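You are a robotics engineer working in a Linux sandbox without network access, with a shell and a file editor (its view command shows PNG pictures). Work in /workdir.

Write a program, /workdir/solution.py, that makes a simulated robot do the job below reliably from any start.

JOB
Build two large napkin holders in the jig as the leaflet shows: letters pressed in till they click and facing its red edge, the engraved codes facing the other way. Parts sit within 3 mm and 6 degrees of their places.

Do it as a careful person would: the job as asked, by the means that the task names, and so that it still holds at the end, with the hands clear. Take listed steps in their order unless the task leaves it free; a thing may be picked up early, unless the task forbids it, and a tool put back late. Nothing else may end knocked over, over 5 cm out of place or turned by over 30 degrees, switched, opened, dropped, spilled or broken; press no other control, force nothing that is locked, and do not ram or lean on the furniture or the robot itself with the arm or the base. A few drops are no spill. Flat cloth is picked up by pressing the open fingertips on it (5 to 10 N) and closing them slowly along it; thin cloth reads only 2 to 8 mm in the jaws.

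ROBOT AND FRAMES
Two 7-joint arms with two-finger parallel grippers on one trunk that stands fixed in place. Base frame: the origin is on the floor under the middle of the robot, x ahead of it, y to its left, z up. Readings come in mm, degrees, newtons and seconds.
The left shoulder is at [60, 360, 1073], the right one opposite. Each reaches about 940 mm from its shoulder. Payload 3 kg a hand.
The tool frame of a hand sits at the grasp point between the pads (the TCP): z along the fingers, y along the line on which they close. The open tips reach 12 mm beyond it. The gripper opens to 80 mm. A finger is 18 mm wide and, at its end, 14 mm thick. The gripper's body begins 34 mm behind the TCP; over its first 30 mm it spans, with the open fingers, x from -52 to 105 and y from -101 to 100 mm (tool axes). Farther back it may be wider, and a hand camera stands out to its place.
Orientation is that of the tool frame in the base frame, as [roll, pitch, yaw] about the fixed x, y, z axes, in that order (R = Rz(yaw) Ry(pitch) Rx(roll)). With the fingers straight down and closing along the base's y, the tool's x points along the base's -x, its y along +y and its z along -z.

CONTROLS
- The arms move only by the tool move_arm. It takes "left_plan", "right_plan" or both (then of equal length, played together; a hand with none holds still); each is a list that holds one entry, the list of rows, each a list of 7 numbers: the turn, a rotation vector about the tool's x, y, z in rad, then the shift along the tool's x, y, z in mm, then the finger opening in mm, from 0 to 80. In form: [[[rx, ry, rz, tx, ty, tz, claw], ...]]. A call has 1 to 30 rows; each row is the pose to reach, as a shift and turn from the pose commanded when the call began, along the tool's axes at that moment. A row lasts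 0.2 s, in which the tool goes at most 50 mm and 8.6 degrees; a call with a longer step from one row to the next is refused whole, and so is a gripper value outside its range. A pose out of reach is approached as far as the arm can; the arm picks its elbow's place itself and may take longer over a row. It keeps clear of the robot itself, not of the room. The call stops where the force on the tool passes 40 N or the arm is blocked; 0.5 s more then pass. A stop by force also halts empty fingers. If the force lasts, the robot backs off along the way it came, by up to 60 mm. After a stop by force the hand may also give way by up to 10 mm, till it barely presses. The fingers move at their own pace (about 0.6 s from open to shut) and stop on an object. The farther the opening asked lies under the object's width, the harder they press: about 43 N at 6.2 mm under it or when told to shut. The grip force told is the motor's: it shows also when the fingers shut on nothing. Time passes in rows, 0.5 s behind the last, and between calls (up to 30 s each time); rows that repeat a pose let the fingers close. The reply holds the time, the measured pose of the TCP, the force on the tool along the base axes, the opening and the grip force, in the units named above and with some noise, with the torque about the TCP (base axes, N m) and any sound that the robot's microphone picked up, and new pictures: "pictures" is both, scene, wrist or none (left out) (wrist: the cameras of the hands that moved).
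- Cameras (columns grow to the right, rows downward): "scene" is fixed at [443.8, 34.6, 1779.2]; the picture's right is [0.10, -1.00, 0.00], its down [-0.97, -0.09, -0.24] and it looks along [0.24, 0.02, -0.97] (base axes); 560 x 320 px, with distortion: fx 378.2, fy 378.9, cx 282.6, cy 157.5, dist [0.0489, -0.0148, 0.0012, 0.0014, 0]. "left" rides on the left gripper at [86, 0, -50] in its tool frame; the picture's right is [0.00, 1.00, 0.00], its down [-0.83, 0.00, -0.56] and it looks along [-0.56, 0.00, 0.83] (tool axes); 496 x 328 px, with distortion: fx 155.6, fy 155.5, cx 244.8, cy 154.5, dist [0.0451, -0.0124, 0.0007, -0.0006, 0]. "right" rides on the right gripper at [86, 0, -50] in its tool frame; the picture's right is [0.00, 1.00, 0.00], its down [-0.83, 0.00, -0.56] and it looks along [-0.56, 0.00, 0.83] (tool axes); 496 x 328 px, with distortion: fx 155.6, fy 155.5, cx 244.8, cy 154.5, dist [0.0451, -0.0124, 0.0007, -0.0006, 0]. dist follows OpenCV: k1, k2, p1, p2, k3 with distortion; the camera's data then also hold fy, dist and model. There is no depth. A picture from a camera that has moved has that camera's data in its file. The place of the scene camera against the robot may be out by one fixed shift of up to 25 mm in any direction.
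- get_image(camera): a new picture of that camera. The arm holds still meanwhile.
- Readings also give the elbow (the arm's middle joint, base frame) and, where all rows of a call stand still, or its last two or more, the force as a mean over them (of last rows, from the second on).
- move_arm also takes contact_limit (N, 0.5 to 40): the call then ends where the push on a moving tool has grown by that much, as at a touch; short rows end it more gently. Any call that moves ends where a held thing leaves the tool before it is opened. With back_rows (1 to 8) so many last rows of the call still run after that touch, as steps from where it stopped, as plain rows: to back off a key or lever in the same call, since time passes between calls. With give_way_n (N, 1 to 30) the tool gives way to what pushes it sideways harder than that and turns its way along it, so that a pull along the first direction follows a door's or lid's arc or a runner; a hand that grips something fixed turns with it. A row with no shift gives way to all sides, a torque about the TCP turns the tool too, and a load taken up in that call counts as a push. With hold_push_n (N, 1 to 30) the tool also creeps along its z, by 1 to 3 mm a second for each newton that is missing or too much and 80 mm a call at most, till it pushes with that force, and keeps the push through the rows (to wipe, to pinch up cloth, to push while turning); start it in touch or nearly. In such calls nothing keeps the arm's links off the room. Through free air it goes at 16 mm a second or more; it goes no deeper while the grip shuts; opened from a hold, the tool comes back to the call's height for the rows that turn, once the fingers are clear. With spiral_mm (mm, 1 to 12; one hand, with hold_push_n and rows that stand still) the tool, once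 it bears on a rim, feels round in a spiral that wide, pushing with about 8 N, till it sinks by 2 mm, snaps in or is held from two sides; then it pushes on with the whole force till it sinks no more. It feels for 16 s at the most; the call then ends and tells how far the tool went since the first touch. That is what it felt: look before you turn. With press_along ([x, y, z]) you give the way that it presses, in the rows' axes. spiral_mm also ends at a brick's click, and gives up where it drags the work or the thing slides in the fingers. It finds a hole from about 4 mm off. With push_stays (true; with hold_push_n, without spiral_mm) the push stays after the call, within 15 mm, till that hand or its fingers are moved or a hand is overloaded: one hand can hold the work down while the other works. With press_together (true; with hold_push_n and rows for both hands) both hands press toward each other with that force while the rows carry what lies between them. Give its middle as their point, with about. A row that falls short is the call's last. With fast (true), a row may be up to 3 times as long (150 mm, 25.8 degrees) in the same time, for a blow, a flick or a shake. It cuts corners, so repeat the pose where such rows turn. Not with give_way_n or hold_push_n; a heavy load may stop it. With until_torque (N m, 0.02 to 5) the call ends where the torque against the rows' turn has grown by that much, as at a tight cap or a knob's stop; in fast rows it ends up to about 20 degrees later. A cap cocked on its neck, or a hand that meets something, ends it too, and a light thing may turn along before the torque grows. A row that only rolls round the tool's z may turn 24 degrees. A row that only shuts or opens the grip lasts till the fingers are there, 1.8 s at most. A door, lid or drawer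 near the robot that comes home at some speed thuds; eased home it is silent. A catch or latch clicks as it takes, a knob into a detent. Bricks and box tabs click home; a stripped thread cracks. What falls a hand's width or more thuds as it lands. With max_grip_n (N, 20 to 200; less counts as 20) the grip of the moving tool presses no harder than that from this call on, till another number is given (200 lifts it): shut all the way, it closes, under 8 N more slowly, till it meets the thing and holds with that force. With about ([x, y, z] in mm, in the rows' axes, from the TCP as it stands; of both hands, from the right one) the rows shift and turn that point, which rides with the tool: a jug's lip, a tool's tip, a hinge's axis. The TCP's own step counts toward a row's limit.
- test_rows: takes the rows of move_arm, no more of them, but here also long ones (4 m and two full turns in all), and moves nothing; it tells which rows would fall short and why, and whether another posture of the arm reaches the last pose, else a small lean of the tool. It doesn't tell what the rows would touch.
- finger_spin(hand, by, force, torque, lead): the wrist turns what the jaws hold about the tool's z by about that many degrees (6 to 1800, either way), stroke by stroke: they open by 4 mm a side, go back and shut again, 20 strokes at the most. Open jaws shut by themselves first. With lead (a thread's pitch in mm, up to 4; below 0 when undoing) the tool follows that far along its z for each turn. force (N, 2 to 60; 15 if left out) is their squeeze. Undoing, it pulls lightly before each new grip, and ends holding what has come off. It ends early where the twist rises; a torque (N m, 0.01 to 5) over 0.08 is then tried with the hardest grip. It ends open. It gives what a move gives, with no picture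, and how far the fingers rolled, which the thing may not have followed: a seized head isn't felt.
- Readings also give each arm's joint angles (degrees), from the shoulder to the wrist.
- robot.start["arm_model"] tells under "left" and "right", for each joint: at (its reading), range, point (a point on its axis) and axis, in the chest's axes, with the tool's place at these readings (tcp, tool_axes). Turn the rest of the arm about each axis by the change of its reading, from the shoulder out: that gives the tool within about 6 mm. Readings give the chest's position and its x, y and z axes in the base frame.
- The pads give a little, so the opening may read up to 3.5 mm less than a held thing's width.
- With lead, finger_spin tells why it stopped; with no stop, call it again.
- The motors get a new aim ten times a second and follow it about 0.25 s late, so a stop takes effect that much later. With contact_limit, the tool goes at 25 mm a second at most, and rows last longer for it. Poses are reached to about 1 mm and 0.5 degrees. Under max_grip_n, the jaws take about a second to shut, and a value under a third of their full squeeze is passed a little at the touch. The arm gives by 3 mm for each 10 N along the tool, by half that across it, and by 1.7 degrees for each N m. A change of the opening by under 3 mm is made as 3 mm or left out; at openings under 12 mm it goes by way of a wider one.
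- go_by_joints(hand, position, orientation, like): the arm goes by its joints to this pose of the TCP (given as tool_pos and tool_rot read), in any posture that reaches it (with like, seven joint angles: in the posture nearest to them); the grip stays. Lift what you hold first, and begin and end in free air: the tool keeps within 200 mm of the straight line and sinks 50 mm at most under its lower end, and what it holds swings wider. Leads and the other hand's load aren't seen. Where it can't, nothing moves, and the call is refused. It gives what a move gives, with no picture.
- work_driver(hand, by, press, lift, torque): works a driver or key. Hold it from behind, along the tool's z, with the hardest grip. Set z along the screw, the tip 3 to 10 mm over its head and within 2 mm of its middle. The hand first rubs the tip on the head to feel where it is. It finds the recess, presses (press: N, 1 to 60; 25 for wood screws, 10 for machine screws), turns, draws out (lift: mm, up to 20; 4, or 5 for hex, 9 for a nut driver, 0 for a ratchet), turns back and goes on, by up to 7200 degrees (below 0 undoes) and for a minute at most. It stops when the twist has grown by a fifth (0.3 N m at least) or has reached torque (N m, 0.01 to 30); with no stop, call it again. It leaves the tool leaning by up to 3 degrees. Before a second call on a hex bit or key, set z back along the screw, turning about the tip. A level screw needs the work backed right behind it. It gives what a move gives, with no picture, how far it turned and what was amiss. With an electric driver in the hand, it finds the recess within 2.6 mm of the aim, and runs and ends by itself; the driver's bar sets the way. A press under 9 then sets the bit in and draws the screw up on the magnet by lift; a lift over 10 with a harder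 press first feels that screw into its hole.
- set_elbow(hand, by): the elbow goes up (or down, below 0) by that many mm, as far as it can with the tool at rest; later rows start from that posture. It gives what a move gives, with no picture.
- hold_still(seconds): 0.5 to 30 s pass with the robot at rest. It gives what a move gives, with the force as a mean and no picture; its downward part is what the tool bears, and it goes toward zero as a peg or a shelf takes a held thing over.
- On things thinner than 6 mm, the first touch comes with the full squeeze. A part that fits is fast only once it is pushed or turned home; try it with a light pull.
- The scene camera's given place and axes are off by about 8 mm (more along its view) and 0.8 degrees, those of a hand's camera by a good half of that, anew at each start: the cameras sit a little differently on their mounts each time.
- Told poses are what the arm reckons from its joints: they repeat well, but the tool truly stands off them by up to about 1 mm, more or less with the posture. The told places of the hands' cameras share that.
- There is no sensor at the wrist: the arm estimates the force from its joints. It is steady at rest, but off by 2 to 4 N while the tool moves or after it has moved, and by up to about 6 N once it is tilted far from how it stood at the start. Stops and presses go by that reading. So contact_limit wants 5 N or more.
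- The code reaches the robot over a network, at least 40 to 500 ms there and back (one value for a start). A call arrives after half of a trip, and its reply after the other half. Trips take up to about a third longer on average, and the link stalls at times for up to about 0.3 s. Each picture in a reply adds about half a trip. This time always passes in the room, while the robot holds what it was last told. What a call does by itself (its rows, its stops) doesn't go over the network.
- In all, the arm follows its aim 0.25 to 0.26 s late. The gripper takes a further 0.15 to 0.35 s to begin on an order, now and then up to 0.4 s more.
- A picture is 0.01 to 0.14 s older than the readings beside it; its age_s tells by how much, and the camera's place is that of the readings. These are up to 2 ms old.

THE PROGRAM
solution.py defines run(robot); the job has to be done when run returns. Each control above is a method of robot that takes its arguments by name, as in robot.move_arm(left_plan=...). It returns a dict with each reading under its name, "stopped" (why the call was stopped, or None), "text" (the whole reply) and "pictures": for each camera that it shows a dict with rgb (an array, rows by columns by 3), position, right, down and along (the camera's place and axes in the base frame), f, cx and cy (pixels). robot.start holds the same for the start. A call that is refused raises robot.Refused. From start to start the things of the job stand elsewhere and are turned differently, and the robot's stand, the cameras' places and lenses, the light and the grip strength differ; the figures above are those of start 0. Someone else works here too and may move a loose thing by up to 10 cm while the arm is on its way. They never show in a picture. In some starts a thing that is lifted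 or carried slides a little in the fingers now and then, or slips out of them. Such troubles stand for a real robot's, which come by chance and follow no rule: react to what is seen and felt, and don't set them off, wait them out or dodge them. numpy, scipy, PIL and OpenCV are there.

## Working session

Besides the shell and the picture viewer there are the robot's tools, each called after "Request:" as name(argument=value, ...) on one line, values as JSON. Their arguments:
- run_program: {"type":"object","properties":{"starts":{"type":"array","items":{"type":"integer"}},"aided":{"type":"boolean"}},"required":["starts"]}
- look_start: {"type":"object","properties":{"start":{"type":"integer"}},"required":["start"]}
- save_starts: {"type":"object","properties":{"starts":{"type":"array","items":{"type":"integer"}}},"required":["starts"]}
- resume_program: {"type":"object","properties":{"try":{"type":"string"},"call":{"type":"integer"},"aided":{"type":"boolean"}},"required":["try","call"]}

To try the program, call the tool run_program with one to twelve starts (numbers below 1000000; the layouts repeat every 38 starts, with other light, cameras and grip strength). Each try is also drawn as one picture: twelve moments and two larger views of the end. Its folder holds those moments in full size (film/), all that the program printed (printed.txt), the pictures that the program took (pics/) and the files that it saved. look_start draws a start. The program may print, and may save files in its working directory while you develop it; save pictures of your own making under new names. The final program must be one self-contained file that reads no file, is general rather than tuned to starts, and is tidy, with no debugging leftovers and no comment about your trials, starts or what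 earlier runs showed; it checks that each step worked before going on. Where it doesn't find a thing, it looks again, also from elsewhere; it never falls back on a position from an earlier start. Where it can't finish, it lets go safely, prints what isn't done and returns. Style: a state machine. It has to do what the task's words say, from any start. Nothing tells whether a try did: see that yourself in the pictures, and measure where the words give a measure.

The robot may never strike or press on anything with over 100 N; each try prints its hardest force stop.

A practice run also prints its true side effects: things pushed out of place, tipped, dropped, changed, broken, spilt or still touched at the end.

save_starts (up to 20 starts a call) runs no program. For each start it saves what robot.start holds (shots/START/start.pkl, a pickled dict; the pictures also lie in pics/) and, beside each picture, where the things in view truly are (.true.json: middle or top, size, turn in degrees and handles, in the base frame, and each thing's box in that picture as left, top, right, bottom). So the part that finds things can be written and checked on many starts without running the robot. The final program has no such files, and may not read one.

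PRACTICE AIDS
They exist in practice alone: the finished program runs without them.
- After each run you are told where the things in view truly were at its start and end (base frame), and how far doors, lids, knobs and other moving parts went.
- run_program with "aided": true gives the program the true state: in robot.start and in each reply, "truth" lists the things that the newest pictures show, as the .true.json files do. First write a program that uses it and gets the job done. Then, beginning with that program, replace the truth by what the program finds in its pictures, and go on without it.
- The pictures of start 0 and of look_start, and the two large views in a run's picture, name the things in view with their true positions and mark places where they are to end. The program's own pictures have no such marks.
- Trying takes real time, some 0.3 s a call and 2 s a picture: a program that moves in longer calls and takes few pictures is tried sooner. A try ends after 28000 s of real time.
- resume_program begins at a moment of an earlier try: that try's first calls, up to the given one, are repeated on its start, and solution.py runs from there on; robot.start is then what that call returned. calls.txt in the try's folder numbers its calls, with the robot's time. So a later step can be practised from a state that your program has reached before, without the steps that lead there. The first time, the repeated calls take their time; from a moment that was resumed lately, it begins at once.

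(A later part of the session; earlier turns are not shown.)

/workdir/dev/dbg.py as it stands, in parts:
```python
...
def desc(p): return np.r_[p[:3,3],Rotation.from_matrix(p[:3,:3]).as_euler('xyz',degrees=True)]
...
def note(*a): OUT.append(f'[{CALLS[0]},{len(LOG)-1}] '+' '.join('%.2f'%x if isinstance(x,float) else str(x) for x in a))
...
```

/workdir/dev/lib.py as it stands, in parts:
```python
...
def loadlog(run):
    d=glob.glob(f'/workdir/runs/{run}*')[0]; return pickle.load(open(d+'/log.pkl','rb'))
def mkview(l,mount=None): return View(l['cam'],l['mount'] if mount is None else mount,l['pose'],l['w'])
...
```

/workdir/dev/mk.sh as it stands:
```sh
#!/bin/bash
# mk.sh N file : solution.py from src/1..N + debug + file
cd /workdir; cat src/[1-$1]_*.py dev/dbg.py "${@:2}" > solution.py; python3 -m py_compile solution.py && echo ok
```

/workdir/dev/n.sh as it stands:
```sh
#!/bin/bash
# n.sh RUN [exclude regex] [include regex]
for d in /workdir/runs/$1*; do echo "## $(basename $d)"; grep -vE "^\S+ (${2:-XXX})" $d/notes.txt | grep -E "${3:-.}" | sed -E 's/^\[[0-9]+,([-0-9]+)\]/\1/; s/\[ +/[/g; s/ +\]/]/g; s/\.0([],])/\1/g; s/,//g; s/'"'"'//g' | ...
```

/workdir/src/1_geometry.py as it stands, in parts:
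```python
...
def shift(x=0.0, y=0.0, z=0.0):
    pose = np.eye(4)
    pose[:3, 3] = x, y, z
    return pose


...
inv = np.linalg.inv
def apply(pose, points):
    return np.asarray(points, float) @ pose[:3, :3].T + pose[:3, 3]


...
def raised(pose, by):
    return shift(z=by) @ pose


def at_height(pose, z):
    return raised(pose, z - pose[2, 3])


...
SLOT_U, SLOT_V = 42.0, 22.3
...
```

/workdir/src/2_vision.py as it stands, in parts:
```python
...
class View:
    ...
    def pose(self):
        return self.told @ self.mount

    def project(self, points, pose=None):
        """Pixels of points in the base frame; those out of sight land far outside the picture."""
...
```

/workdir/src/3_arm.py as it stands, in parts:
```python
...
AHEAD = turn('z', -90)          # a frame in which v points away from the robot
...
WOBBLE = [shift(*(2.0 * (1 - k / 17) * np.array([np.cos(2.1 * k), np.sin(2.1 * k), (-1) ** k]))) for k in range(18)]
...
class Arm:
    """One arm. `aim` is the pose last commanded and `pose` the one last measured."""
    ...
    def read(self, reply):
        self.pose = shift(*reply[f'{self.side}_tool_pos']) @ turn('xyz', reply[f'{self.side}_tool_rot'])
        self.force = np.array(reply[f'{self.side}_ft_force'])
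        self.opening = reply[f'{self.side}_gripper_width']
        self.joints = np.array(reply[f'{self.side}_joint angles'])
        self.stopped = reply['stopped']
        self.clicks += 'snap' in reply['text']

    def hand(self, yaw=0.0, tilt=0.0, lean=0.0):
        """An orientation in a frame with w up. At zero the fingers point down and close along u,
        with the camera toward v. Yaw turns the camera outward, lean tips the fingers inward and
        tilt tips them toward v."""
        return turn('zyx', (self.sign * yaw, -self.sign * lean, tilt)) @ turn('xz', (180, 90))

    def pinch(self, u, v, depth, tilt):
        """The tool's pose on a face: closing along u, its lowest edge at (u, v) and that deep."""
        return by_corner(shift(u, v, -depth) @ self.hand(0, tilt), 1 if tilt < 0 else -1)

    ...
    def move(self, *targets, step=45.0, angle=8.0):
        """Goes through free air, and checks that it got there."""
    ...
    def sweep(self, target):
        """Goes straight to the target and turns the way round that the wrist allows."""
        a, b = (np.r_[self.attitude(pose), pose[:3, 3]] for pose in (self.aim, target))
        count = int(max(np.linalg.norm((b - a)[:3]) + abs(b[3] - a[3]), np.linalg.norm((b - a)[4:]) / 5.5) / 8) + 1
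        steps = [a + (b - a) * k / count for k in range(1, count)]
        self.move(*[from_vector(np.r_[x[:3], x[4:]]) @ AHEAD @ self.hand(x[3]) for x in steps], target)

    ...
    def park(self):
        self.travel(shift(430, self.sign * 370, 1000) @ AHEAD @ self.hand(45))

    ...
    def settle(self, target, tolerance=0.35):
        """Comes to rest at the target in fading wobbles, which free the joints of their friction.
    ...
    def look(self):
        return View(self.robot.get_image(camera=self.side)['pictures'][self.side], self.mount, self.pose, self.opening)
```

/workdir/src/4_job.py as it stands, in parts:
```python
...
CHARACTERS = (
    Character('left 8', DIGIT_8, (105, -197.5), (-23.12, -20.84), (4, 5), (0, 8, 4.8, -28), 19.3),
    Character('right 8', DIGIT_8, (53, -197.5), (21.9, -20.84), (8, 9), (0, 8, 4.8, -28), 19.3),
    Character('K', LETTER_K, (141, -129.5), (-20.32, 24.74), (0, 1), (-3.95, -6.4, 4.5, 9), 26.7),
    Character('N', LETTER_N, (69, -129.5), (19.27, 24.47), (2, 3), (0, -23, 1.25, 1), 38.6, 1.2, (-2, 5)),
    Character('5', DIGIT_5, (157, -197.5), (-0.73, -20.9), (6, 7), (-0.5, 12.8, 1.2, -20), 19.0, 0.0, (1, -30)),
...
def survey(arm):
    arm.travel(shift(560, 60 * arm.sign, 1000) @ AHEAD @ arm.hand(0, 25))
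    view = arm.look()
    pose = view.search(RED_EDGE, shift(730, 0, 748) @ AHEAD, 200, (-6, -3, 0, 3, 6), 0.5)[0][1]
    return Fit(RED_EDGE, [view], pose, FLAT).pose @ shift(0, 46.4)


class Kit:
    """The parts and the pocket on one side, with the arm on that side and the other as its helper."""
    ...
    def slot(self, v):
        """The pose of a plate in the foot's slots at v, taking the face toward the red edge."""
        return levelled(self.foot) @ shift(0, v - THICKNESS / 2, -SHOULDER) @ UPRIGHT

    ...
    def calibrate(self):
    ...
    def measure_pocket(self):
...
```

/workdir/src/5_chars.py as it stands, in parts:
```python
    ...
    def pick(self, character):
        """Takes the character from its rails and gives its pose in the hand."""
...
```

```bash
cd /workdir; cat > dev/x2.py <<'E'
from dataclasses import replace
def inhand(a,up):
    X=[]
    for d in (-.33,0,.33):
        a.move(shift(d,d,d)@up@shift(0,0,-4),shift(d,d,d)@up,step=2)
        T=[t for t in a.look().truth if np.linalg.norm(np.array(t['centre'])-a.pose[:3,3])<40]
        t=min(T,key=lambda t:np.linalg.norm(np.array(t['centre'])-a.pose[:3,3]))
        X.append(np.r_[apply(inv(a.pose),t['centre'])[[0,2]],t['yaw']+90,t['tilt'],a.opening])
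    return np.mean(X,0)
_grip=Arm.grip
MODE=[None]
def grip(self,opening,force=200):
    if force==20: return _grip(self,*MODE[0])
    return _grip(self,opening,force)
Arm.grip=grip
VARS=[((0,9.5,5.3,-28),(0,20)),((0,9.5,5.3,-28),(0,200)),((0,11,5.3,-28),(0,20))]
def main(robot):
    arms=L,R=Arm(robot,'left'),Arm(robot,'right')
    for a in arms: a.park(); a.grip(80)
    jig=survey(L); n=0
    for k in Kit(L,R,jig),Kit(R,L,jig):
        k.calibrate(); k.measure_pocket(); a=k.arm
        for c in CHARACTERS[:2]:
            for cyc in range(5):
                pinch,MODE[0]=VARS[(n//5)%3]; mode=n%5; n+=1; log=[]
                try:
                    m=len(OUT); k.pick(replace(c,pinch=pinch)); del OUT[m:]; up=a.aim; x0=inhand(a,up); t0=robot.t
                    T=shift(*up[:3,3]+(40,0,60))@AHEAD@a.hand(0,62 if mode==1 else 40)
                    if mode==0: log.append('still'); robot.hold_still(seconds=30)
                    if mode==1: log.append('tiltedstill'); a.sweep(T); robot.hold_still(seconds=25); a.sweep(up)
                    if mode==2:
                        log.append('wobble')
                        for j in range(7): a.move(*[up@w for w in WOBBLE])
                    if mode==3:
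                        log.append('shift')
                        for j in range(5): a.move(shift(0,0,60)@up,shift(80,0,60)@up,shift(80,100,60)@up,shift(0,0,60)@up,up)
                    if mode==4:
                        log.append('turn')
                        for j in range(4): a.sweep(T); a.sweep(up)
                    log.append('%.0fs'%(robot.t-t0)); x1=inhand(a,up); log+=[x0.round(1),(x1-x0).round(1)]
                    down=up@shift(x0[0]-x1[0],0,x0[1]-x1[1])
                    a.settle(raised(down,-25),0.5); a.move(raised(down,-29.5),step=2); a.grip(c.width+11); a.move(up)
                    note('H',pinch,MODE[0],*log)
                except (Failed,ValueError) as e:
                    note('H',pinch,MODE[0],*log,'LOST',str(e)[-70:],a.opening); a.aim=a.pose; a.move(raised(a.aim,30)); break
        a.park()
E
dev/mk.sh 5 dev/x2.py
```

```text
ok
```

Request:
run_program(starts=[20,27], aided=true)

```text
start 20: the program ran to its end; ended at 1220 s after 580 calls; force stops 0; side effects: none; picture: runs/051_start20/film.png
truly, at the start (base frame, mm): large slotted foot middle [605.0, 270.0, 758.0], turned -90.0 degrees; large engraved plate middle [695.0, 270.0, 804.0], turned -90.0 degrees; large drilled plate middle [828.0, 270.0, 797.0], turned -90.0 degrees; large slotted foot middle [605.0, -360.0, 758.0], turned -90.0 degrees; large engraved plate middle [695.0, -360.0, 804.0], turned -90.0 degrees; large drilled plate middle [828.0, -360.0, 797.0], turned -90.0 degrees; large letter k middle [676.0, 96.0, 755.0], turned -90.0 degrees; large letter n middle [676.0, 24.0, 755.0], turned -90.0 degrees; large digit eight middle [608.0, 60.0, 755.0], turned -90.0 degrees; large digit five middle [608.0, 112.0, 755.0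], turned -90.0 degrees; large digit eight middle [608.0, 8.0, 755.0], turned -90.0 degrees; large letter k middle [676.0, -186.0, 755.0], turned -90.0 degrees; large letter n middle [676.0, -114.0, 755.0], turned -90.0 degrees; large digit eight middle [608.0, -98.0, 755.0], turned -90.0 degrees; large digit five middle [608.0, -202.0, 755.0], turned -90.0 degrees; large digit eight middle [608.0, -150.0, 755.0], turned -90.0 degrees
truly, at the end (base frame, mm): large slotted foot middle [605.0, 270.0, 758.0], turned -90.0 degrees; large engraved plate middle [695.0, 270.0, 804.0], turned -90.0 degrees; large drilled plate middle [828.0, 270.0, 797.0], turned -90.0 degrees; large slotted foot middle [605.0, -360.0, 758.0], turned -90.0 degrees; large engraved plate middle [695.0, -360.0, 804.0], turned -90.0 degrees; large drilled plate middle [828.0, -360.0, 797.0], turned -90.0 degrees; large letter k middle [676.0, 96.0, 755.0], turned -90.0 degrees; large letter n middle [676.0, 24.0, 755.0], turned -90.0 degrees; large digit eight middle [607.0, 53.0, 755.0], turned -60.0 degrees; large digit five middle [608.0, 112.0, 755.0], turned -90.0 degrees; large digit eight middle [605.0, 6.0, 755.0], turned -88.0 degrees; large letter k middle [676.0, -186.0, 755.0], turned -90.0 degrees; large letter n middle [675.0, -115.0, 755.0], turned -90.0 degrees; large digit eight middle [589.0, -39.0, 745.0], turned 10.0 degrees; large digit five middle [608.0, -202.0, 755.0], turned -90.0 degrees; large digit eight middle [608.0, -149.0, 755.0], turned -90.0 degrees
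ALL DONE

start 27: the program ran to its end; ended at 1406 s after 696 calls; force stops 0; side effects: none; picture: runs/051_start27/film.png
truly, at the start (base frame, mm): large slotted foot middle [555.0, 320.0, 758.0], turned -90.0 degrees; large engraved plate middle [645.0, 320.0, 804.0], turned -90.0 degrees; large drilled plate middle [778.0, 320.0, 797.0], turned -90.0 degrees; large slotted foot middle [555.0, -310.0, 758.0], turned -90.0 degrees; large engraved plate middle [645.0, -310.0, 804.0], turned -90.0 degrees; large drilled plate middle [777.0, -310.0, 797.0], turned -90.0 degrees; large letter k middle [626.0, 146.0, 755.0], turned -90.0 degrees; large letter n middle [626.0, 74.0, 755.0], turned -90.0 degrees; large digit eight middle [558.0, 110.0, 755.0], turned -90.0 degrees; large digit five middle [558.0, 162.0, 755.0], turned -90.0 degrees; large digit eight middle [558.0, 58.0, 755.0], turned -90.0 degrees; large letter k middle [626.0, -136.0, 755.0], turned -90.0 degrees; large letter n middle [626.0, -64.0, 755.0], turned -90.0 degrees; large digit eight middle [558.0, -48.0, 755.0], turned -90.0 degrees; large digit five middle [558.0, -152.0, 755.0], turned -90.0 degrees; large digit eight middle [558.0, -100.0, 755.0], turned -90.0 degrees
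truly, at the end (base frame, mm): large slotted foot middle [555.0, 320.0, 758.0], turned -90.0 degrees; large engraved plate middle [645.0, 320.0, 804.0], turned -90.0 degrees; large drilled plate middle [778.0, 320.0, 797.0], turned -90.0 degrees; large slotted foot middle [555.0, -310.0, 758.0], turned -90.0 degrees; large engraved plate middle [645.0, -310.0, 804.0], turned -90.0 degrees; large drilled plate middle [777.0, -310.0, 797.0], turned -90.0 degrees; large letter k middle [626.0, 146.0, 755.0], turned -90.0 degrees; large letter n middle [626.0, 74.0, 755.0], turned -90.0 degrees; large digit eight middle [555.0, 107.0, 755.0], turned -86.0 degrees; large digit five middle [558.0, 162.0, 755.0], turned -90.0 degrees; large digit eight middle [554.0, 56.0, 755.0], turned -84.0 degrees; large letter k middle [626.0, -136.0, 755.0], turned -90.0 degrees; large letter n middle [626.0, -64.0, 755.0], turned -90.0 degrees; large digit eight middle [558.0, -47.0, 755.0], turned -90.0 degrees; large digit five middle [558.0, -152.0, 755.0], turned -90.0 degrees; large digit eight middle [558.0, -99.0, 755.0], turned -90.0 degrees
ALL DONE
```

```bash
cd /workdir; dev/n.sh 051 XXX '\] H'
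```

```text
## 051_start20
21 H (0 9.5 5.3 -28) (0 20) still 31s [-1.3 16.4 1. 1. 17.8] [0.3 0. 0. 0. 0.]
29 H (0 9.5 5.3 -28) (0 20) tiltedstill 33s [-0.3 16.6 4. 2. 17.8] [-0.1 0.1 1. 0. 0.]
37 H (0 9.5 5.3 -28) (0 20) wobble 32s [0.1 16.6 8. 3. 17.8] [0.3 -0.3 1. -1. 0.]
45 H (0 9.5 5.3 -28) (0 20) shift 17s [0. 16.4 10. 1. 17.8] [0.8 1.4 21. 6. -1.]
53 H (0 9.5 5.3 -28) (0 20) turn 27s [-0.6 16.5 30. 1. 17.8] [1. 0.6 0. 0. 0.]
55 H (0 9.5 5.3 -28) (0 200) LOST held thing left the tool; the commanded pose is now the measured one) 0.00
76 H (0 9.5 5.3 -28) (0 200) tiltedstill 33s [1.1 14.7 1. 3. 18.] [0.3 0.5 0. 0. 0.]
84 H (0 9.5 5.3 -28) (0 200) wobble 32s [0.2 15.6 0. 2. 18.] [0.3 0.3 0. 0. 0.]
92 H (0 9.5 5.3 -28) (0 200) shift 18s [1.5 15.1 1. 1. 18.] [0.4 -0.1 0. 1. 0.]
100 H (0 9.5 5.3 -28) (0 200) turn 22s [1.4 15. 0. 2. 18.] [1.8 0.6 0. 1. 0.]
108 H (0 11 5.3 -28) (0 20) still 31s [-0. 15.1 -1. 2. 18.] [0.1 -0. 0. 0. 0.]
116 H (0 11 5.3 -28) (0 20) tiltedstill 33s [-0.7 16.4 4. 1. 17.8] [0.2 0.1 0. 0. 0.]
124 H (0 11 5.3 -28) (0 20) wobble 32s [0.5 15.9 -1. 3. 17.8] [0.1 0.3 0. 0. 0.]
129 H (0 11 5.3 -28) (0 20) shift LOST held thing left the tool; the commanded pose is now the measured one) 0.00
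## 051_start27
21 H (0 9.5 5.3 -28) (0 20) still 31s [0.6 15.5 0. 1. 17.9] [-0.3 0.2 0. 0. 0.]
29 H (0 9.5 5.3 -28) (0 20) tiltedstill 33s [0.8 16.1 0. 1. 17.9] [0.7 -0.2 0. -1. 0.]
37 H (0 9.5 5.3 -28) (0 20) wobble 31s [0.6 16. 0. 1. 17.9] [-0.1 -0.2 0. -1. 0.]
45 H (0 9.5 5.3 -28) (0 20) shift 16s [0.5 15.6 2. 1. 17.9] [0.1 -0.2 0. -1. 0.]
53 H (0 9.5 5.3 -28) (0 20) turn 22s [0.1 15.5 3. 1. 17.9] [1.6 1.3 0. 0. 0.]
61 H (0 9.5 5.3 -28) (0 200) still 31s [0.4 15.4 1. 1. 17.6] [-0.1 0.2 0. 0. 0.]
63 H (0 9.5 5.3 -28) (0 200) LOST the left hand does not hold the right 8 0.00
84 H (0 9.5 5.3 -28) (0 200) wobble 31s [0.1 16. 0. 4. 17.6] [0.4 0.4 0. 0. 0.]
92 H (0 9.5 5.3 -28) (0 200) shift 16s [0. 16.5 0. 3. 17.6] [0.3 -0.6 0. 0. 0.]
100 H (0 9.5 5.3 -28) (0 200) turn 23s [0.6 16.4 0. 0. 17.6] [1.7 1.6 0. 1. -0.4]
108 H (0 11 5.3 -28) (0 20) still 31s [-1.1 17.2 0. 1. 17.9] [-0.2 0.2 0. 0. 0.]
116 H (0 11 5.3 -28) (0 20) tiltedstill 33s [-1. 17.6 0. 0. 17.9] [0.5 -0.1 0. 0. 0.]
124 H (0 11 5.3 -28) (0 20) wobble 31s [-1.3 17.2 0. 1. 17.9] [-0.2 -0. 0. -1. 0.]
132 H (0 11 5.3 -28) (0 20) shift 18s [-1.2 17. -1. 1. 17.9] [0. -0. 0. -1. 0.]
140 H (0 11 5.3 -28) (0 20) turn 21s [-1.4 16.8 -1. 1. 17.9] [1.7 0.7 0. 0. 0.]
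148 H (0 9.5 5.3 -28) (0 20) still 31s [-0.5 16.6 0. 3. 17.9] [0.1 -0.2 0. 0. 0.]
156 H (0 9.5 5.3 -28) (0 20) tiltedstill 33s [0.5 16.4 0. 0. 17.9] [0.3 0.8 0. 0. 0.]
```

```bash
cd /workdir; ls -la v pics | head -50
```

```text
pics:
total 8
drwxr-xr-x  2 agent agent 4096 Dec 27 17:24 .
drwxr-xr-x 10 agent agent 4096 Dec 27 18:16 ..

v:
total 13008
drwxr-xr-x  2 agent agent    4096 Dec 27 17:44 .
drwxr-xr-x 10 agent agent    4096 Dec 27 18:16 ..
-rw-r--r--  1 agent agent 1664859 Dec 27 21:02 a.png
-rw-r--r--  1 agent agent 1520478 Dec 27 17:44 b.png
-rw-r--r--  1 agent agent 3340113 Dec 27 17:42 m0.png
-rw-r--r--  1 agent agent 3073287 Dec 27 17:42 m1.png
-rw-r--r--  1 agent agent 3124677 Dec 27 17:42 m2.png
-rw-r--r--  1 agent agent  575296 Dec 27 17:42 m3.png
```

```bash
cd /workdir; cat > dev/t1.py <<'E'
exec(open('/workdir/dev/lib.py').read())
# the sharpest view of the leaflet among the logged pictures
best=[]
for run in ('045_start17','045_start20','045_start27','045_start36'):
    for i,l in enumerate(loadlog(run)):
        for t in l['truth'] or []:
            if 'leaflet' in t['name']:
                v=mkview(l); p=v.project(np.array(t['centre'],float)); d=np.linalg.norm(np.array(t['centre'])-v.pose[:3,3])
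                if 60<p[0]<436 and 50<p[1]<230: best.append((round(d),run,i,t))
best.sort(key=lambda b:b[0]); print(best[:3])
E
python3 dev/t1.py; ls runs/003*/pics | head; ls runs | head -12 | tr '\n' ' '
```

```text
[]
000_left.json
000_left.png
000_right.json
000_right.png
000_scene.json
000_scene.png
003_start4 004_start33 005_start36 006_start36 007_start36 008_start36 009_start36 010_start36 011_start36 012_start36 013_start36 014_start36 
```

```bash
cd /workdir; cat > dev/x2.py <<'E'
from dataclasses import replace
def inhand(a):
    T=[t for t in a.look().truth if np.linalg.norm(np.array(t['centre'])-a.pose[:3,3])<50 and t['centre'][2]>770]
    t=min(T,key=lambda t:np.linalg.norm(np.array(t['centre'])-a.pose[:3,3]))
    return np.r_[apply(inv(a.pose),t['centre'])[[0,2]],t['yaw']+90,t['tilt'],a.opening]
_grip=Arm.grip
MODE=[None]; SLOW=[1]
def grip(self,opening,force=200):
    if force==20: return _grip(self,*MODE[0])
    return _grip(self,opening,force)
Arm.grip=grip
_line=line
def line(start,end,step=45.0,angle=8.0): return _line(start,end,min(step,45/SLOW[0]),min(angle,8/SLOW[0]))
E8=(0,9.5,5.3,-28)
VARS={(0,'left 8'):(E8,(0,20),3),(0,'right 8'):(E8,(18.7,200),1),(1,'left 8'):((0,3.8,5.3,-32),(0,20),1),(1,'right 8'):(E8,(18.7,200),3),
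 (0,'5'):((-.5,12.8,1.2,-20),(0,20),3),(1,'5'):((-.5,12.8,1.9,-20),(0,20),3),(0,'N'):((0,-23,1.25,1),(0,20),3),(1,'N'):((0,-23,2.0,1),(0,20),1),
 (0,'K'):(CHARACTERS[2].pinch,(0,20),1),(1,'K'):(CHARACTERS[2].pinch,(0,20),3)}
def main(robot):
    arms=L,R=Arm(robot,'left'),Arm(robot,'right')
    for a in arms: a.park(); a.grip(80)
    jig=survey(L)
    for i,k in enumerate((Kit(L,R,jig),Kit(R,L,jig))):
        k.calibrate(); k.measure_pocket(); a=k.arm; k.foot=raised(k.pocket,9)
        for c in CHARACTERS:
            pinch,MODE[0],slow=VARS[i,c.name]; n=0; log=[]
            for cyc in range(3):
                try:
                    m=len(OUT); SLOW[0]=1; held=k.pick(replace(c,pinch=pinch)); del OUT[m:]; up=a.aim; log.append('F%.0f'%robot.gf[a.side]); x0=inhand(a); SLOW[0]=slow
                    P=raised(k.slot(-SLOT_V),15)@shift(*c.seat,70)@inv(held)
                    way=[up,at_height(up,815)]+([shift(*at_height(P,835)[:3,3])@AHEAD@a.hand(0,88)] if pinch[3]<0 else [])+[P]
                    for j in range(2):
                        for p in way[1:]: a.sweep(p)
                        n+=1
                        for p in way[-2::-1]: a.sweep(p)
                        n+=1
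                    x1=inhand(a); log+=[x0[4],(x1-x0).round(1)]
                    down=up@shift(x0[0]-x1[0],0,x0[1]-x1[1])
                    a.settle(raised(down,-25),0.5); a.move(raised(down,-29.5),step=2); a.grip(c.width+11); a.move(up)
                except (Failed,ValueError) as e:
                    log+=['LOST',str(e)[-100:-50] if 'stopped' in str(e) else str(e)[-30:],a.opening,desc(a.pose).round()[2:5]]; a.aim=a.pose; SLOW[0]=1; a.move(raised(a.aim,30)); a.sweep(shift(*at_height(a.aim,900)[:3,3])@AHEAD@a.hand(0)); break
            note('H',c.name,pinch[1:],MODE[0][0],'slow',slow,'n',n,*log); SLOW[0]=1
        a.park()
E
dev/mk.sh 5 dev/x2.py
```

```text
ok
```

Request:
run_program(starts=[20,27,7,17], aided=true)

```text
start 20: the program ran to its end; ended at 121 s after 63 calls; force stops 0; side effects: nh sign02 is still touched; picture: runs/052_start20/film.png
truly, at the start (base frame, mm): large slotted foot middle [605.0, 270.0, 758.0], turned -90.0 degrees; large engraved plate middle [695.0, 270.0, 804.0], turned -90.0 degrees; large drilled plate middle [828.0, 270.0, 797.0], turned -90.0 degrees; large slotted foot middle [605.0, -360.0, 758.0], turned -90.0 degrees; large engraved plate middle [695.0, -360.0, 804.0], turned -90.0 degrees; large drilled plate middle [828.0, -360.0, 797.0], turned -90.0 degrees; large letter k middle [676.0, 96.0, 755.0], turned -90.0 degrees; large letter n middle [676.0, 24.0, 755.0], turned -90.0 degrees; large digit eight middle [608.0, 60.0, 755.0], turned -90.0 degrees; large digit five middle [608.0, 112.0, 755.0], turned -90.0 degrees; large digit eight middle [608.0, 8.0, 755.0], turned -90.0 degrees; large letter k middle [676.0, -186.0, 755.0], turned -90.0 degrees; large letter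 n middle [676.0, -114.0, 755.0], turned -90.0 degrees; large digit eight middle [608.0, -98.0, 755.0], turned -90.0 degrees; large digit five middle [608.0, -202.0, 755.0], turned -90.0 degrees; large digit eight middle [608.0, -150.0, 755.0], turned -90.0 degrees
truly, at the end (base frame, mm): large slotted foot middle [605.0, 270.0, 758.0], turned -90.0 degrees; large engraved plate middle [695.0, 270.0, 804.0], turned -90.0 degrees; large drilled plate middle [828.0, 270.0, 797.0], turned -90.0 degrees; large slotted foot middle [605.0, -360.0, 758.0], turned -90.0 degrees; large engraved plate middle [695.0, -360.0, 804.0], turned -90.0 degrees; large drilled plate middle [828.0, -360.0, 797.0], turned -90.0 degrees; large letter k middle [676.0, 96.0, 755.0], turned -90.0 degrees; large letter n middle [676.0, 24.0, 755.0], turned -90.0 degrees; large digit eight middle [713.0, 73.0, 843.0], turned -91.0 degrees; large digit five middle [608.0, 112.0, 755.0], turned -90.0 degrees; large digit eight middle [608.0, 8.0, 755.0], turned -90.0 degrees; large letter k middle [676.0, -186.0, 755.0], turned -90.0 degrees; large letter n middle [676.0, -114.0, 755.0], turned -90.0 degrees; large digit eight middle [608.0, -98.0, 755.0], turned -90.0 degrees; large digit five middle [608.0, -202.0, 755.0], turned -90.0 degrees; large digit eight middle [608.0, -150.0, 755.0], turned -90.0 degrees
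[63,16]   ! move_arm the left forearm leant on something, up to 63 N | hardest press of base, trunk or arm so far: 34 N | stopped in row 2 (left hand): the arm was blocked (forearm on something outsid
[63,16] MOVE FAILED target [698.3  70.6 864.4 179.3 -83.8   0.2] at [ 697.9   73.3  844.9 -179.9  -84.2   -0.4] q [  86.5   96.9  -60.8  108.5   48.   -32.8 -128.6]
[63,16] FAILED the left arm did not get to its pose (stopped in row 2 (left hand): the arm was blocked (forearm on something outside); the commanded pose is now the measured one)

start 27: the program ran to its end; ended at 1573 s after 754 calls; force stops 0; side effects: nh sign12 is still touched; picture: runs/052_start27/film.png
truly, at the start (base frame, mm): large slotted foot middle [555.0, 320.0, 758.0], turned -90.0 degrees; large engraved plate middle [645.0, 320.0, 804.0], turned -90.0 degrees; large drilled plate middle [778.0, 320.0, 797.0], turned -90.0 degrees; large slotted foot middle [555.0, -310.0, 758.0], turned -90.0 degrees; large engraved plate middle [645.0, -310.0, 804.0], turned -90.0 degrees; large drilled plate middle [777.0, -310.0, 797.0], turned -90.0 degrees; large letter k middle [626.0, 146.0, 755.0], turned -90.0 degrees; large letter n middle [626.0, 74.0, 755.0], turned -90.0 degrees; large digit eight middle [558.0, 110.0, 755.0], turned -90.0 degrees; large digit five middle [558.0, 162.0, 755.0], turned -90.0 degrees; large digit eight middle [558.0, 58.0, 755.0], turned -90.0 degrees; large letter k middle [626.0, -136.0, 755.0], turned -90.0 degrees; large letter n middle [626.0, -64.0, 755.0], turned -90.0 degrees; large digit eight middle [558.0, -48.0, 755.0], turned -90.0 degrees; large digit five middle [558.0, -152.0, 755.0], turned -90.0 degrees; large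 digit eight middle [558.0, -100.0, 755.0], turned -90.0 degrees
truly, at the end (base frame, mm): large slotted foot middle [555.0, 320.0, 758.0], turned -90.0 degrees; large engraved plate middle [645.0, 320.0, 804.0], turned -90.0 degrees; large drilled plate middle [778.0, 320.0, 797.0], turned -90.0 degrees; large slotted foot middle [555.0, -310.0, 758.0], turned -90.0 degrees; large engraved plate middle [645.0, -310.0, 804.0], turned -90.0 degrees; large drilled plate middle [777.0, -310.0, 797.0], turned -90.0 degrees; large letter k middle [626.0, 145.0, 755.0], turned -90.0 degrees; large letter n middle [671.0, 82.0, 750.0], turned -79.0 degrees; large digit eight middle [557.0, 108.0, 755.0], turned -86.0 degrees; large digit five middle [556.0, 151.0, 753.0], turned -68.0 degrees; large digit eight middle [556.0, 57.0, 755.0], turned -88.0 degrees; large letter k middle [626.0, -136.0, 755.0], turned -90.0 degrees; large letter n middle [626.0, -64.0, 755.0], turned -90.0 degrees; large digit eight middle [602.0, -76.0, 828.0], turned -90.0 degrees; large digit five middle [558.0, -152.0, 755.0], turned -90.0 degrees; large digit eight middle [559.0, -99.0, 755.0], turned -88.0 degrees
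[754,98] off [ 0.67  0.7  -0.2  -5.12  1.34  9.72]
[754,98] MOVE FAILED target [ 598.1  -75.3  854.9 -179.2  -19.9   -0.1] at [ 596.6  -76.5  844.  -178.6  -20.6    0.1] q [  48.7   45.8  -26.    87.  -164.1  -32.6   20.5]
[754,98] FAILED the right arm did not get to its pose (out of reach)

start 7: the program ran to its end; ended at 645 s after 296 calls; force stops 0; side effects: nh sign00 is still touched; picture: runs/052_start7/film.png
truly, at the start (base frame, mm): large slotted foot middle [555.0, 420.0, 758.0], turned -90.0 degrees; large engraved plate middle [645.0, 420.0, 804.0], turned -90.0 degrees; large drilled plate middle [778.0, 420.0, 797.0], turned -90.0 degrees; large slotted foot middle [555.0, -210.0, 758.0], turned -90.0 degrees; large engraved plate middle [645.0, -210.0, 804.0], turned -90.0 degrees; large drilled plate middle [777.0, -210.0, 797.0], turned -90.0 degrees; large letter k middle [626.0, 246.0, 755.0], turned -90.0 degrees; large letter n middle [626.0, 174.0, 755.0], turned -90.0 degrees; large digit eight middle [558.0, 210.0, 755.0], turned -90.0 degrees; large digit five middle [558.0, 262.0, 755.0], turned -90.0 degrees; large digit eight middle [558.0, 158.0, 755.0], turned -90.0 degrees; large letter k middle [626.0, -36.0, 755.0], turned -90.0 degrees; large letter n middle [626.0, 36.0, 755.0], turned -90.0 degrees; large digit eight middle [558.0, 52.0, 755.0], turned -90.0 degrees; large digit five middle [558.0, -52.0, 755.0], turned -90.0 degrees; large digit eight middle [558.0, 0.0, 755.0], turned -90.0 degrees
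truly, at the end (base frame, mm): large slotted foot middle [555.0, 420.0, 758.0], turned -90.0 degrees; large engraved plate middle [645.0, 420.0, 804.0], turned -90.0 degrees; large drilled plate middle [778.0, 420.0, 797.0], turned -90.0 degrees; large slotted foot middle [555.0, -210.0, 758.0], turned -90.0 degrees; large engraved plate middle [645.0, -210.0, 804.0], turned -90.0 degrees; large drilled plate middle [777.0, -210.0, 797.0], turned -90.0 degrees; large letter k middle [627.0, 246.0, 822.0], turned -90.0 degrees; large letter n middle [626.0, 174.0, 755.0], turned -90.0 degrees; large digit eight middle [560.0, 212.0, 755.0], turned -83.0 degrees; large digit five middle [558.0, 262.0, 755.0], turned -90.0 degrees; large digit eight middle [555.0, 161.0, 755.0], turned -104.0 degrees; large letter k middle [626.0, -36.0, 755.0], turned -90.0 degrees; large letter n middle [626.0, 36.0, 755.0], turned -90.0 degrees; large digit eight middle [558.0, 52.0, 755.0], turned -90.0 degrees; large digit five middle [558.0, -52.0, 755.0], turned -90.0 degrees; large digit eight middle [558.0, 0.0, 755.0], turned -90.0 degrees
[296,40] off [-0.1   0.7   0.   -5.04 -0.33 10.46]
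[296,40] MOVE FAILED target [627.9 248.8 846.6 179.8 -14.8  -0.1] at [625.7 249.1 835.2 179.7 -15.5  -0.1] q [  24.    42.   -17.7   92.4 -163.5  -32.7   -0.8]
[296,40] FAILED the left arm did not get to its pose (out of reach)

start 17: the program ran to its end; ended at 146 s after 79 calls; force stops 0; side effects: nh sign02 is still touched; picture: runs/052_start17/film.png
truly, at the start (base frame, mm): large slotted foot middle [655.0, 370.0, 758.0], turned -90.0 degrees; large engraved plate middle [745.0, 370.0, 804.0], turned -90.0 degrees; large drilled plate middle [878.0, 370.0, 797.0], turned -90.0 degrees; large slotted foot middle [655.0, -260.0, 758.0], turned -90.0 degrees; large engraved plate middle [745.0, -260.0, 804.0], turned -90.0 degrees; large drilled plate middle [878.0, -260.0, 797.0], turned -90.0 degrees; large letter k middle [726.0, 196.0, 755.0], turned -90.0 degrees; large letter n middle [726.0, 124.0, 755.0], turned -90.0 degrees; large digit eight middle [658.0, 160.0, 755.0], turned -90.0 degrees; large digit five middle [658.0, 212.0, 755.0], turned -90.0 degrees; large digit eight middle [658.0, 108.0, 755.0], turned -90.0 degrees; large letter k middle [726.0, -86.0, 755.0], turned -90.0 degrees; large letter n middle [726.0, -14.0, 755.0], turned -90.0 degrees; large digit eight middle [658.0, 2.0, 755.0], turned -90.0 degrees; large digit five middle [658.0, -102.0, 755.0], turned -90.0 degrees; large digit eight middle [658.0, -50.0, 755.0], turned -90.0 degrees
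truly, at the end (base frame, mm): large slotted foot middle [655.0, 370.0, 758.0], turned -90.0 degrees; large engraved plate middle [745.0, 370.0, 804.0], turned -90.0 degrees; large drilled plate middle [878.0, 370.0, 797.0], turned -90.0 degrees; large slotted foot middle [655.0, -260.0, 758.0], turned -90.0 degrees; large engraved plate middle [745.0, -260.0, 804.0], turned -90.0 degrees; large drilled plate middle [878.0, -260.0, 797.0], turned -90.0 degrees; large letter k middle [726.0, 196.0, 755.0], turned -90.0 degrees; large letter n middle [726.0, 124.0, 755.0], turned -90.0 degrees; large digit eight middle [703.0, 168.0, 833.0], turned -88.0 degrees; large digit five middle [658.0, 212.0, 755.0], turned -90.0 degrees; large digit eight middle [658.0, 108.0, 755.0], turned -90.0 degrees; large letter k middle [726.0, -86.0, 755.0], turned -90.0 degrees; large letter n middle [726.0, -14.0, 755.0], turned -90.0 degrees; large digit eight middle [658.0, 2.0, 755.0], turned -90.0 degrees; large digit five middle [658.0, -102.0, 755.0], turned -90.0 degrees; large digit eight middle [658.0, -50.0, 755.0], turned -90.0 degrees
[79,16] off [-0.36  0.6  -0.08 -6.37 -0.75  9.5 ]
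[79,16] MOVE FAILED target [698.5 168.1 859.2 179.2 -24.8   0.4] at [696.7 168.7 847.9 178.8 -25.4   0.5] q [  32.4   51.4  -22.7   74.7 -162.3  -32.7    8.9]
[79,16] FAILED the left arm did not get to its pose (out of reach)
```

```bash
cd /workdir; W=250 dev/n.sh 052 XXX '\] H' | sed -E 's/([0-9])\.([] ])/\1\2/g' | cut -d' ' -f3- | sort
```

```text
5 (12.8 1.2 -20) 0 slow 3 n 8 F18 17.60 [0.3 0.7 -1 -1 0] F17 17.60 [0.5 0.4 0 0 0] LOST left hand does not hold the 5 0.00 [777 -180 20]
K (-6.4 4.5 9) 0 slow 1 n 12 F18 25.70 [0.9 0.4 1 -1 0] F17 25.70 [-0.6 0.2 0 1 0] F17 25.70 [-0.4 0.5 0 1 0]
N (-23 1.25 1) 0 slow 3 n 4 F18 37.40 [-8 11.8 0 34 0] F17 LOST ped in row 17 (left hand): the held thing left the 31.20 [822 -179 -42]
left 8 (3.8 5.3 -32) 0 slow 1 n 12 F17 18.30 [0.1 0.3 1 3 -0.4] F18 18.30 [0.1 0.7 0 2 -0.4] F17 17.90 [0.4 0.5 0 2 0]
left 8 (9.5 5.3 -28) 0 slow 3 n 12 F17 17.90 [-0.1 0.6 0 0 0] F18 17.90 [-0.3 0.6 0 2 -0.1] F17 17.80 [0 0.7 0 0 0]
left 8 (9.5 5.3 -28) 0 slow 3 n 12 F18 17.90 [0.7 0.7 0 -1 0] F18 17.90 [0.1 1.1 0 0 0] F18 17.90 [0.1 0.2 0 -1 0]
right 8 (9.5 5.3 -28) 18.70 slow 1 n 12 F0 19.10 [0.5 0.2 -1 1 0] F0 19.10 [0.4 0.6 -1 0 0] F1 19.20 [0.4 0.8 0 0 -0.1]
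right 8 (9.5 5.3 -28) 18.70 slow 1 n 12 F1 19.10 [1 0.5 0 1 0] F0 19.10 [1.2 0.2 0 1 0] F0 19.10 [1.3 0.9 0 0 0]
```

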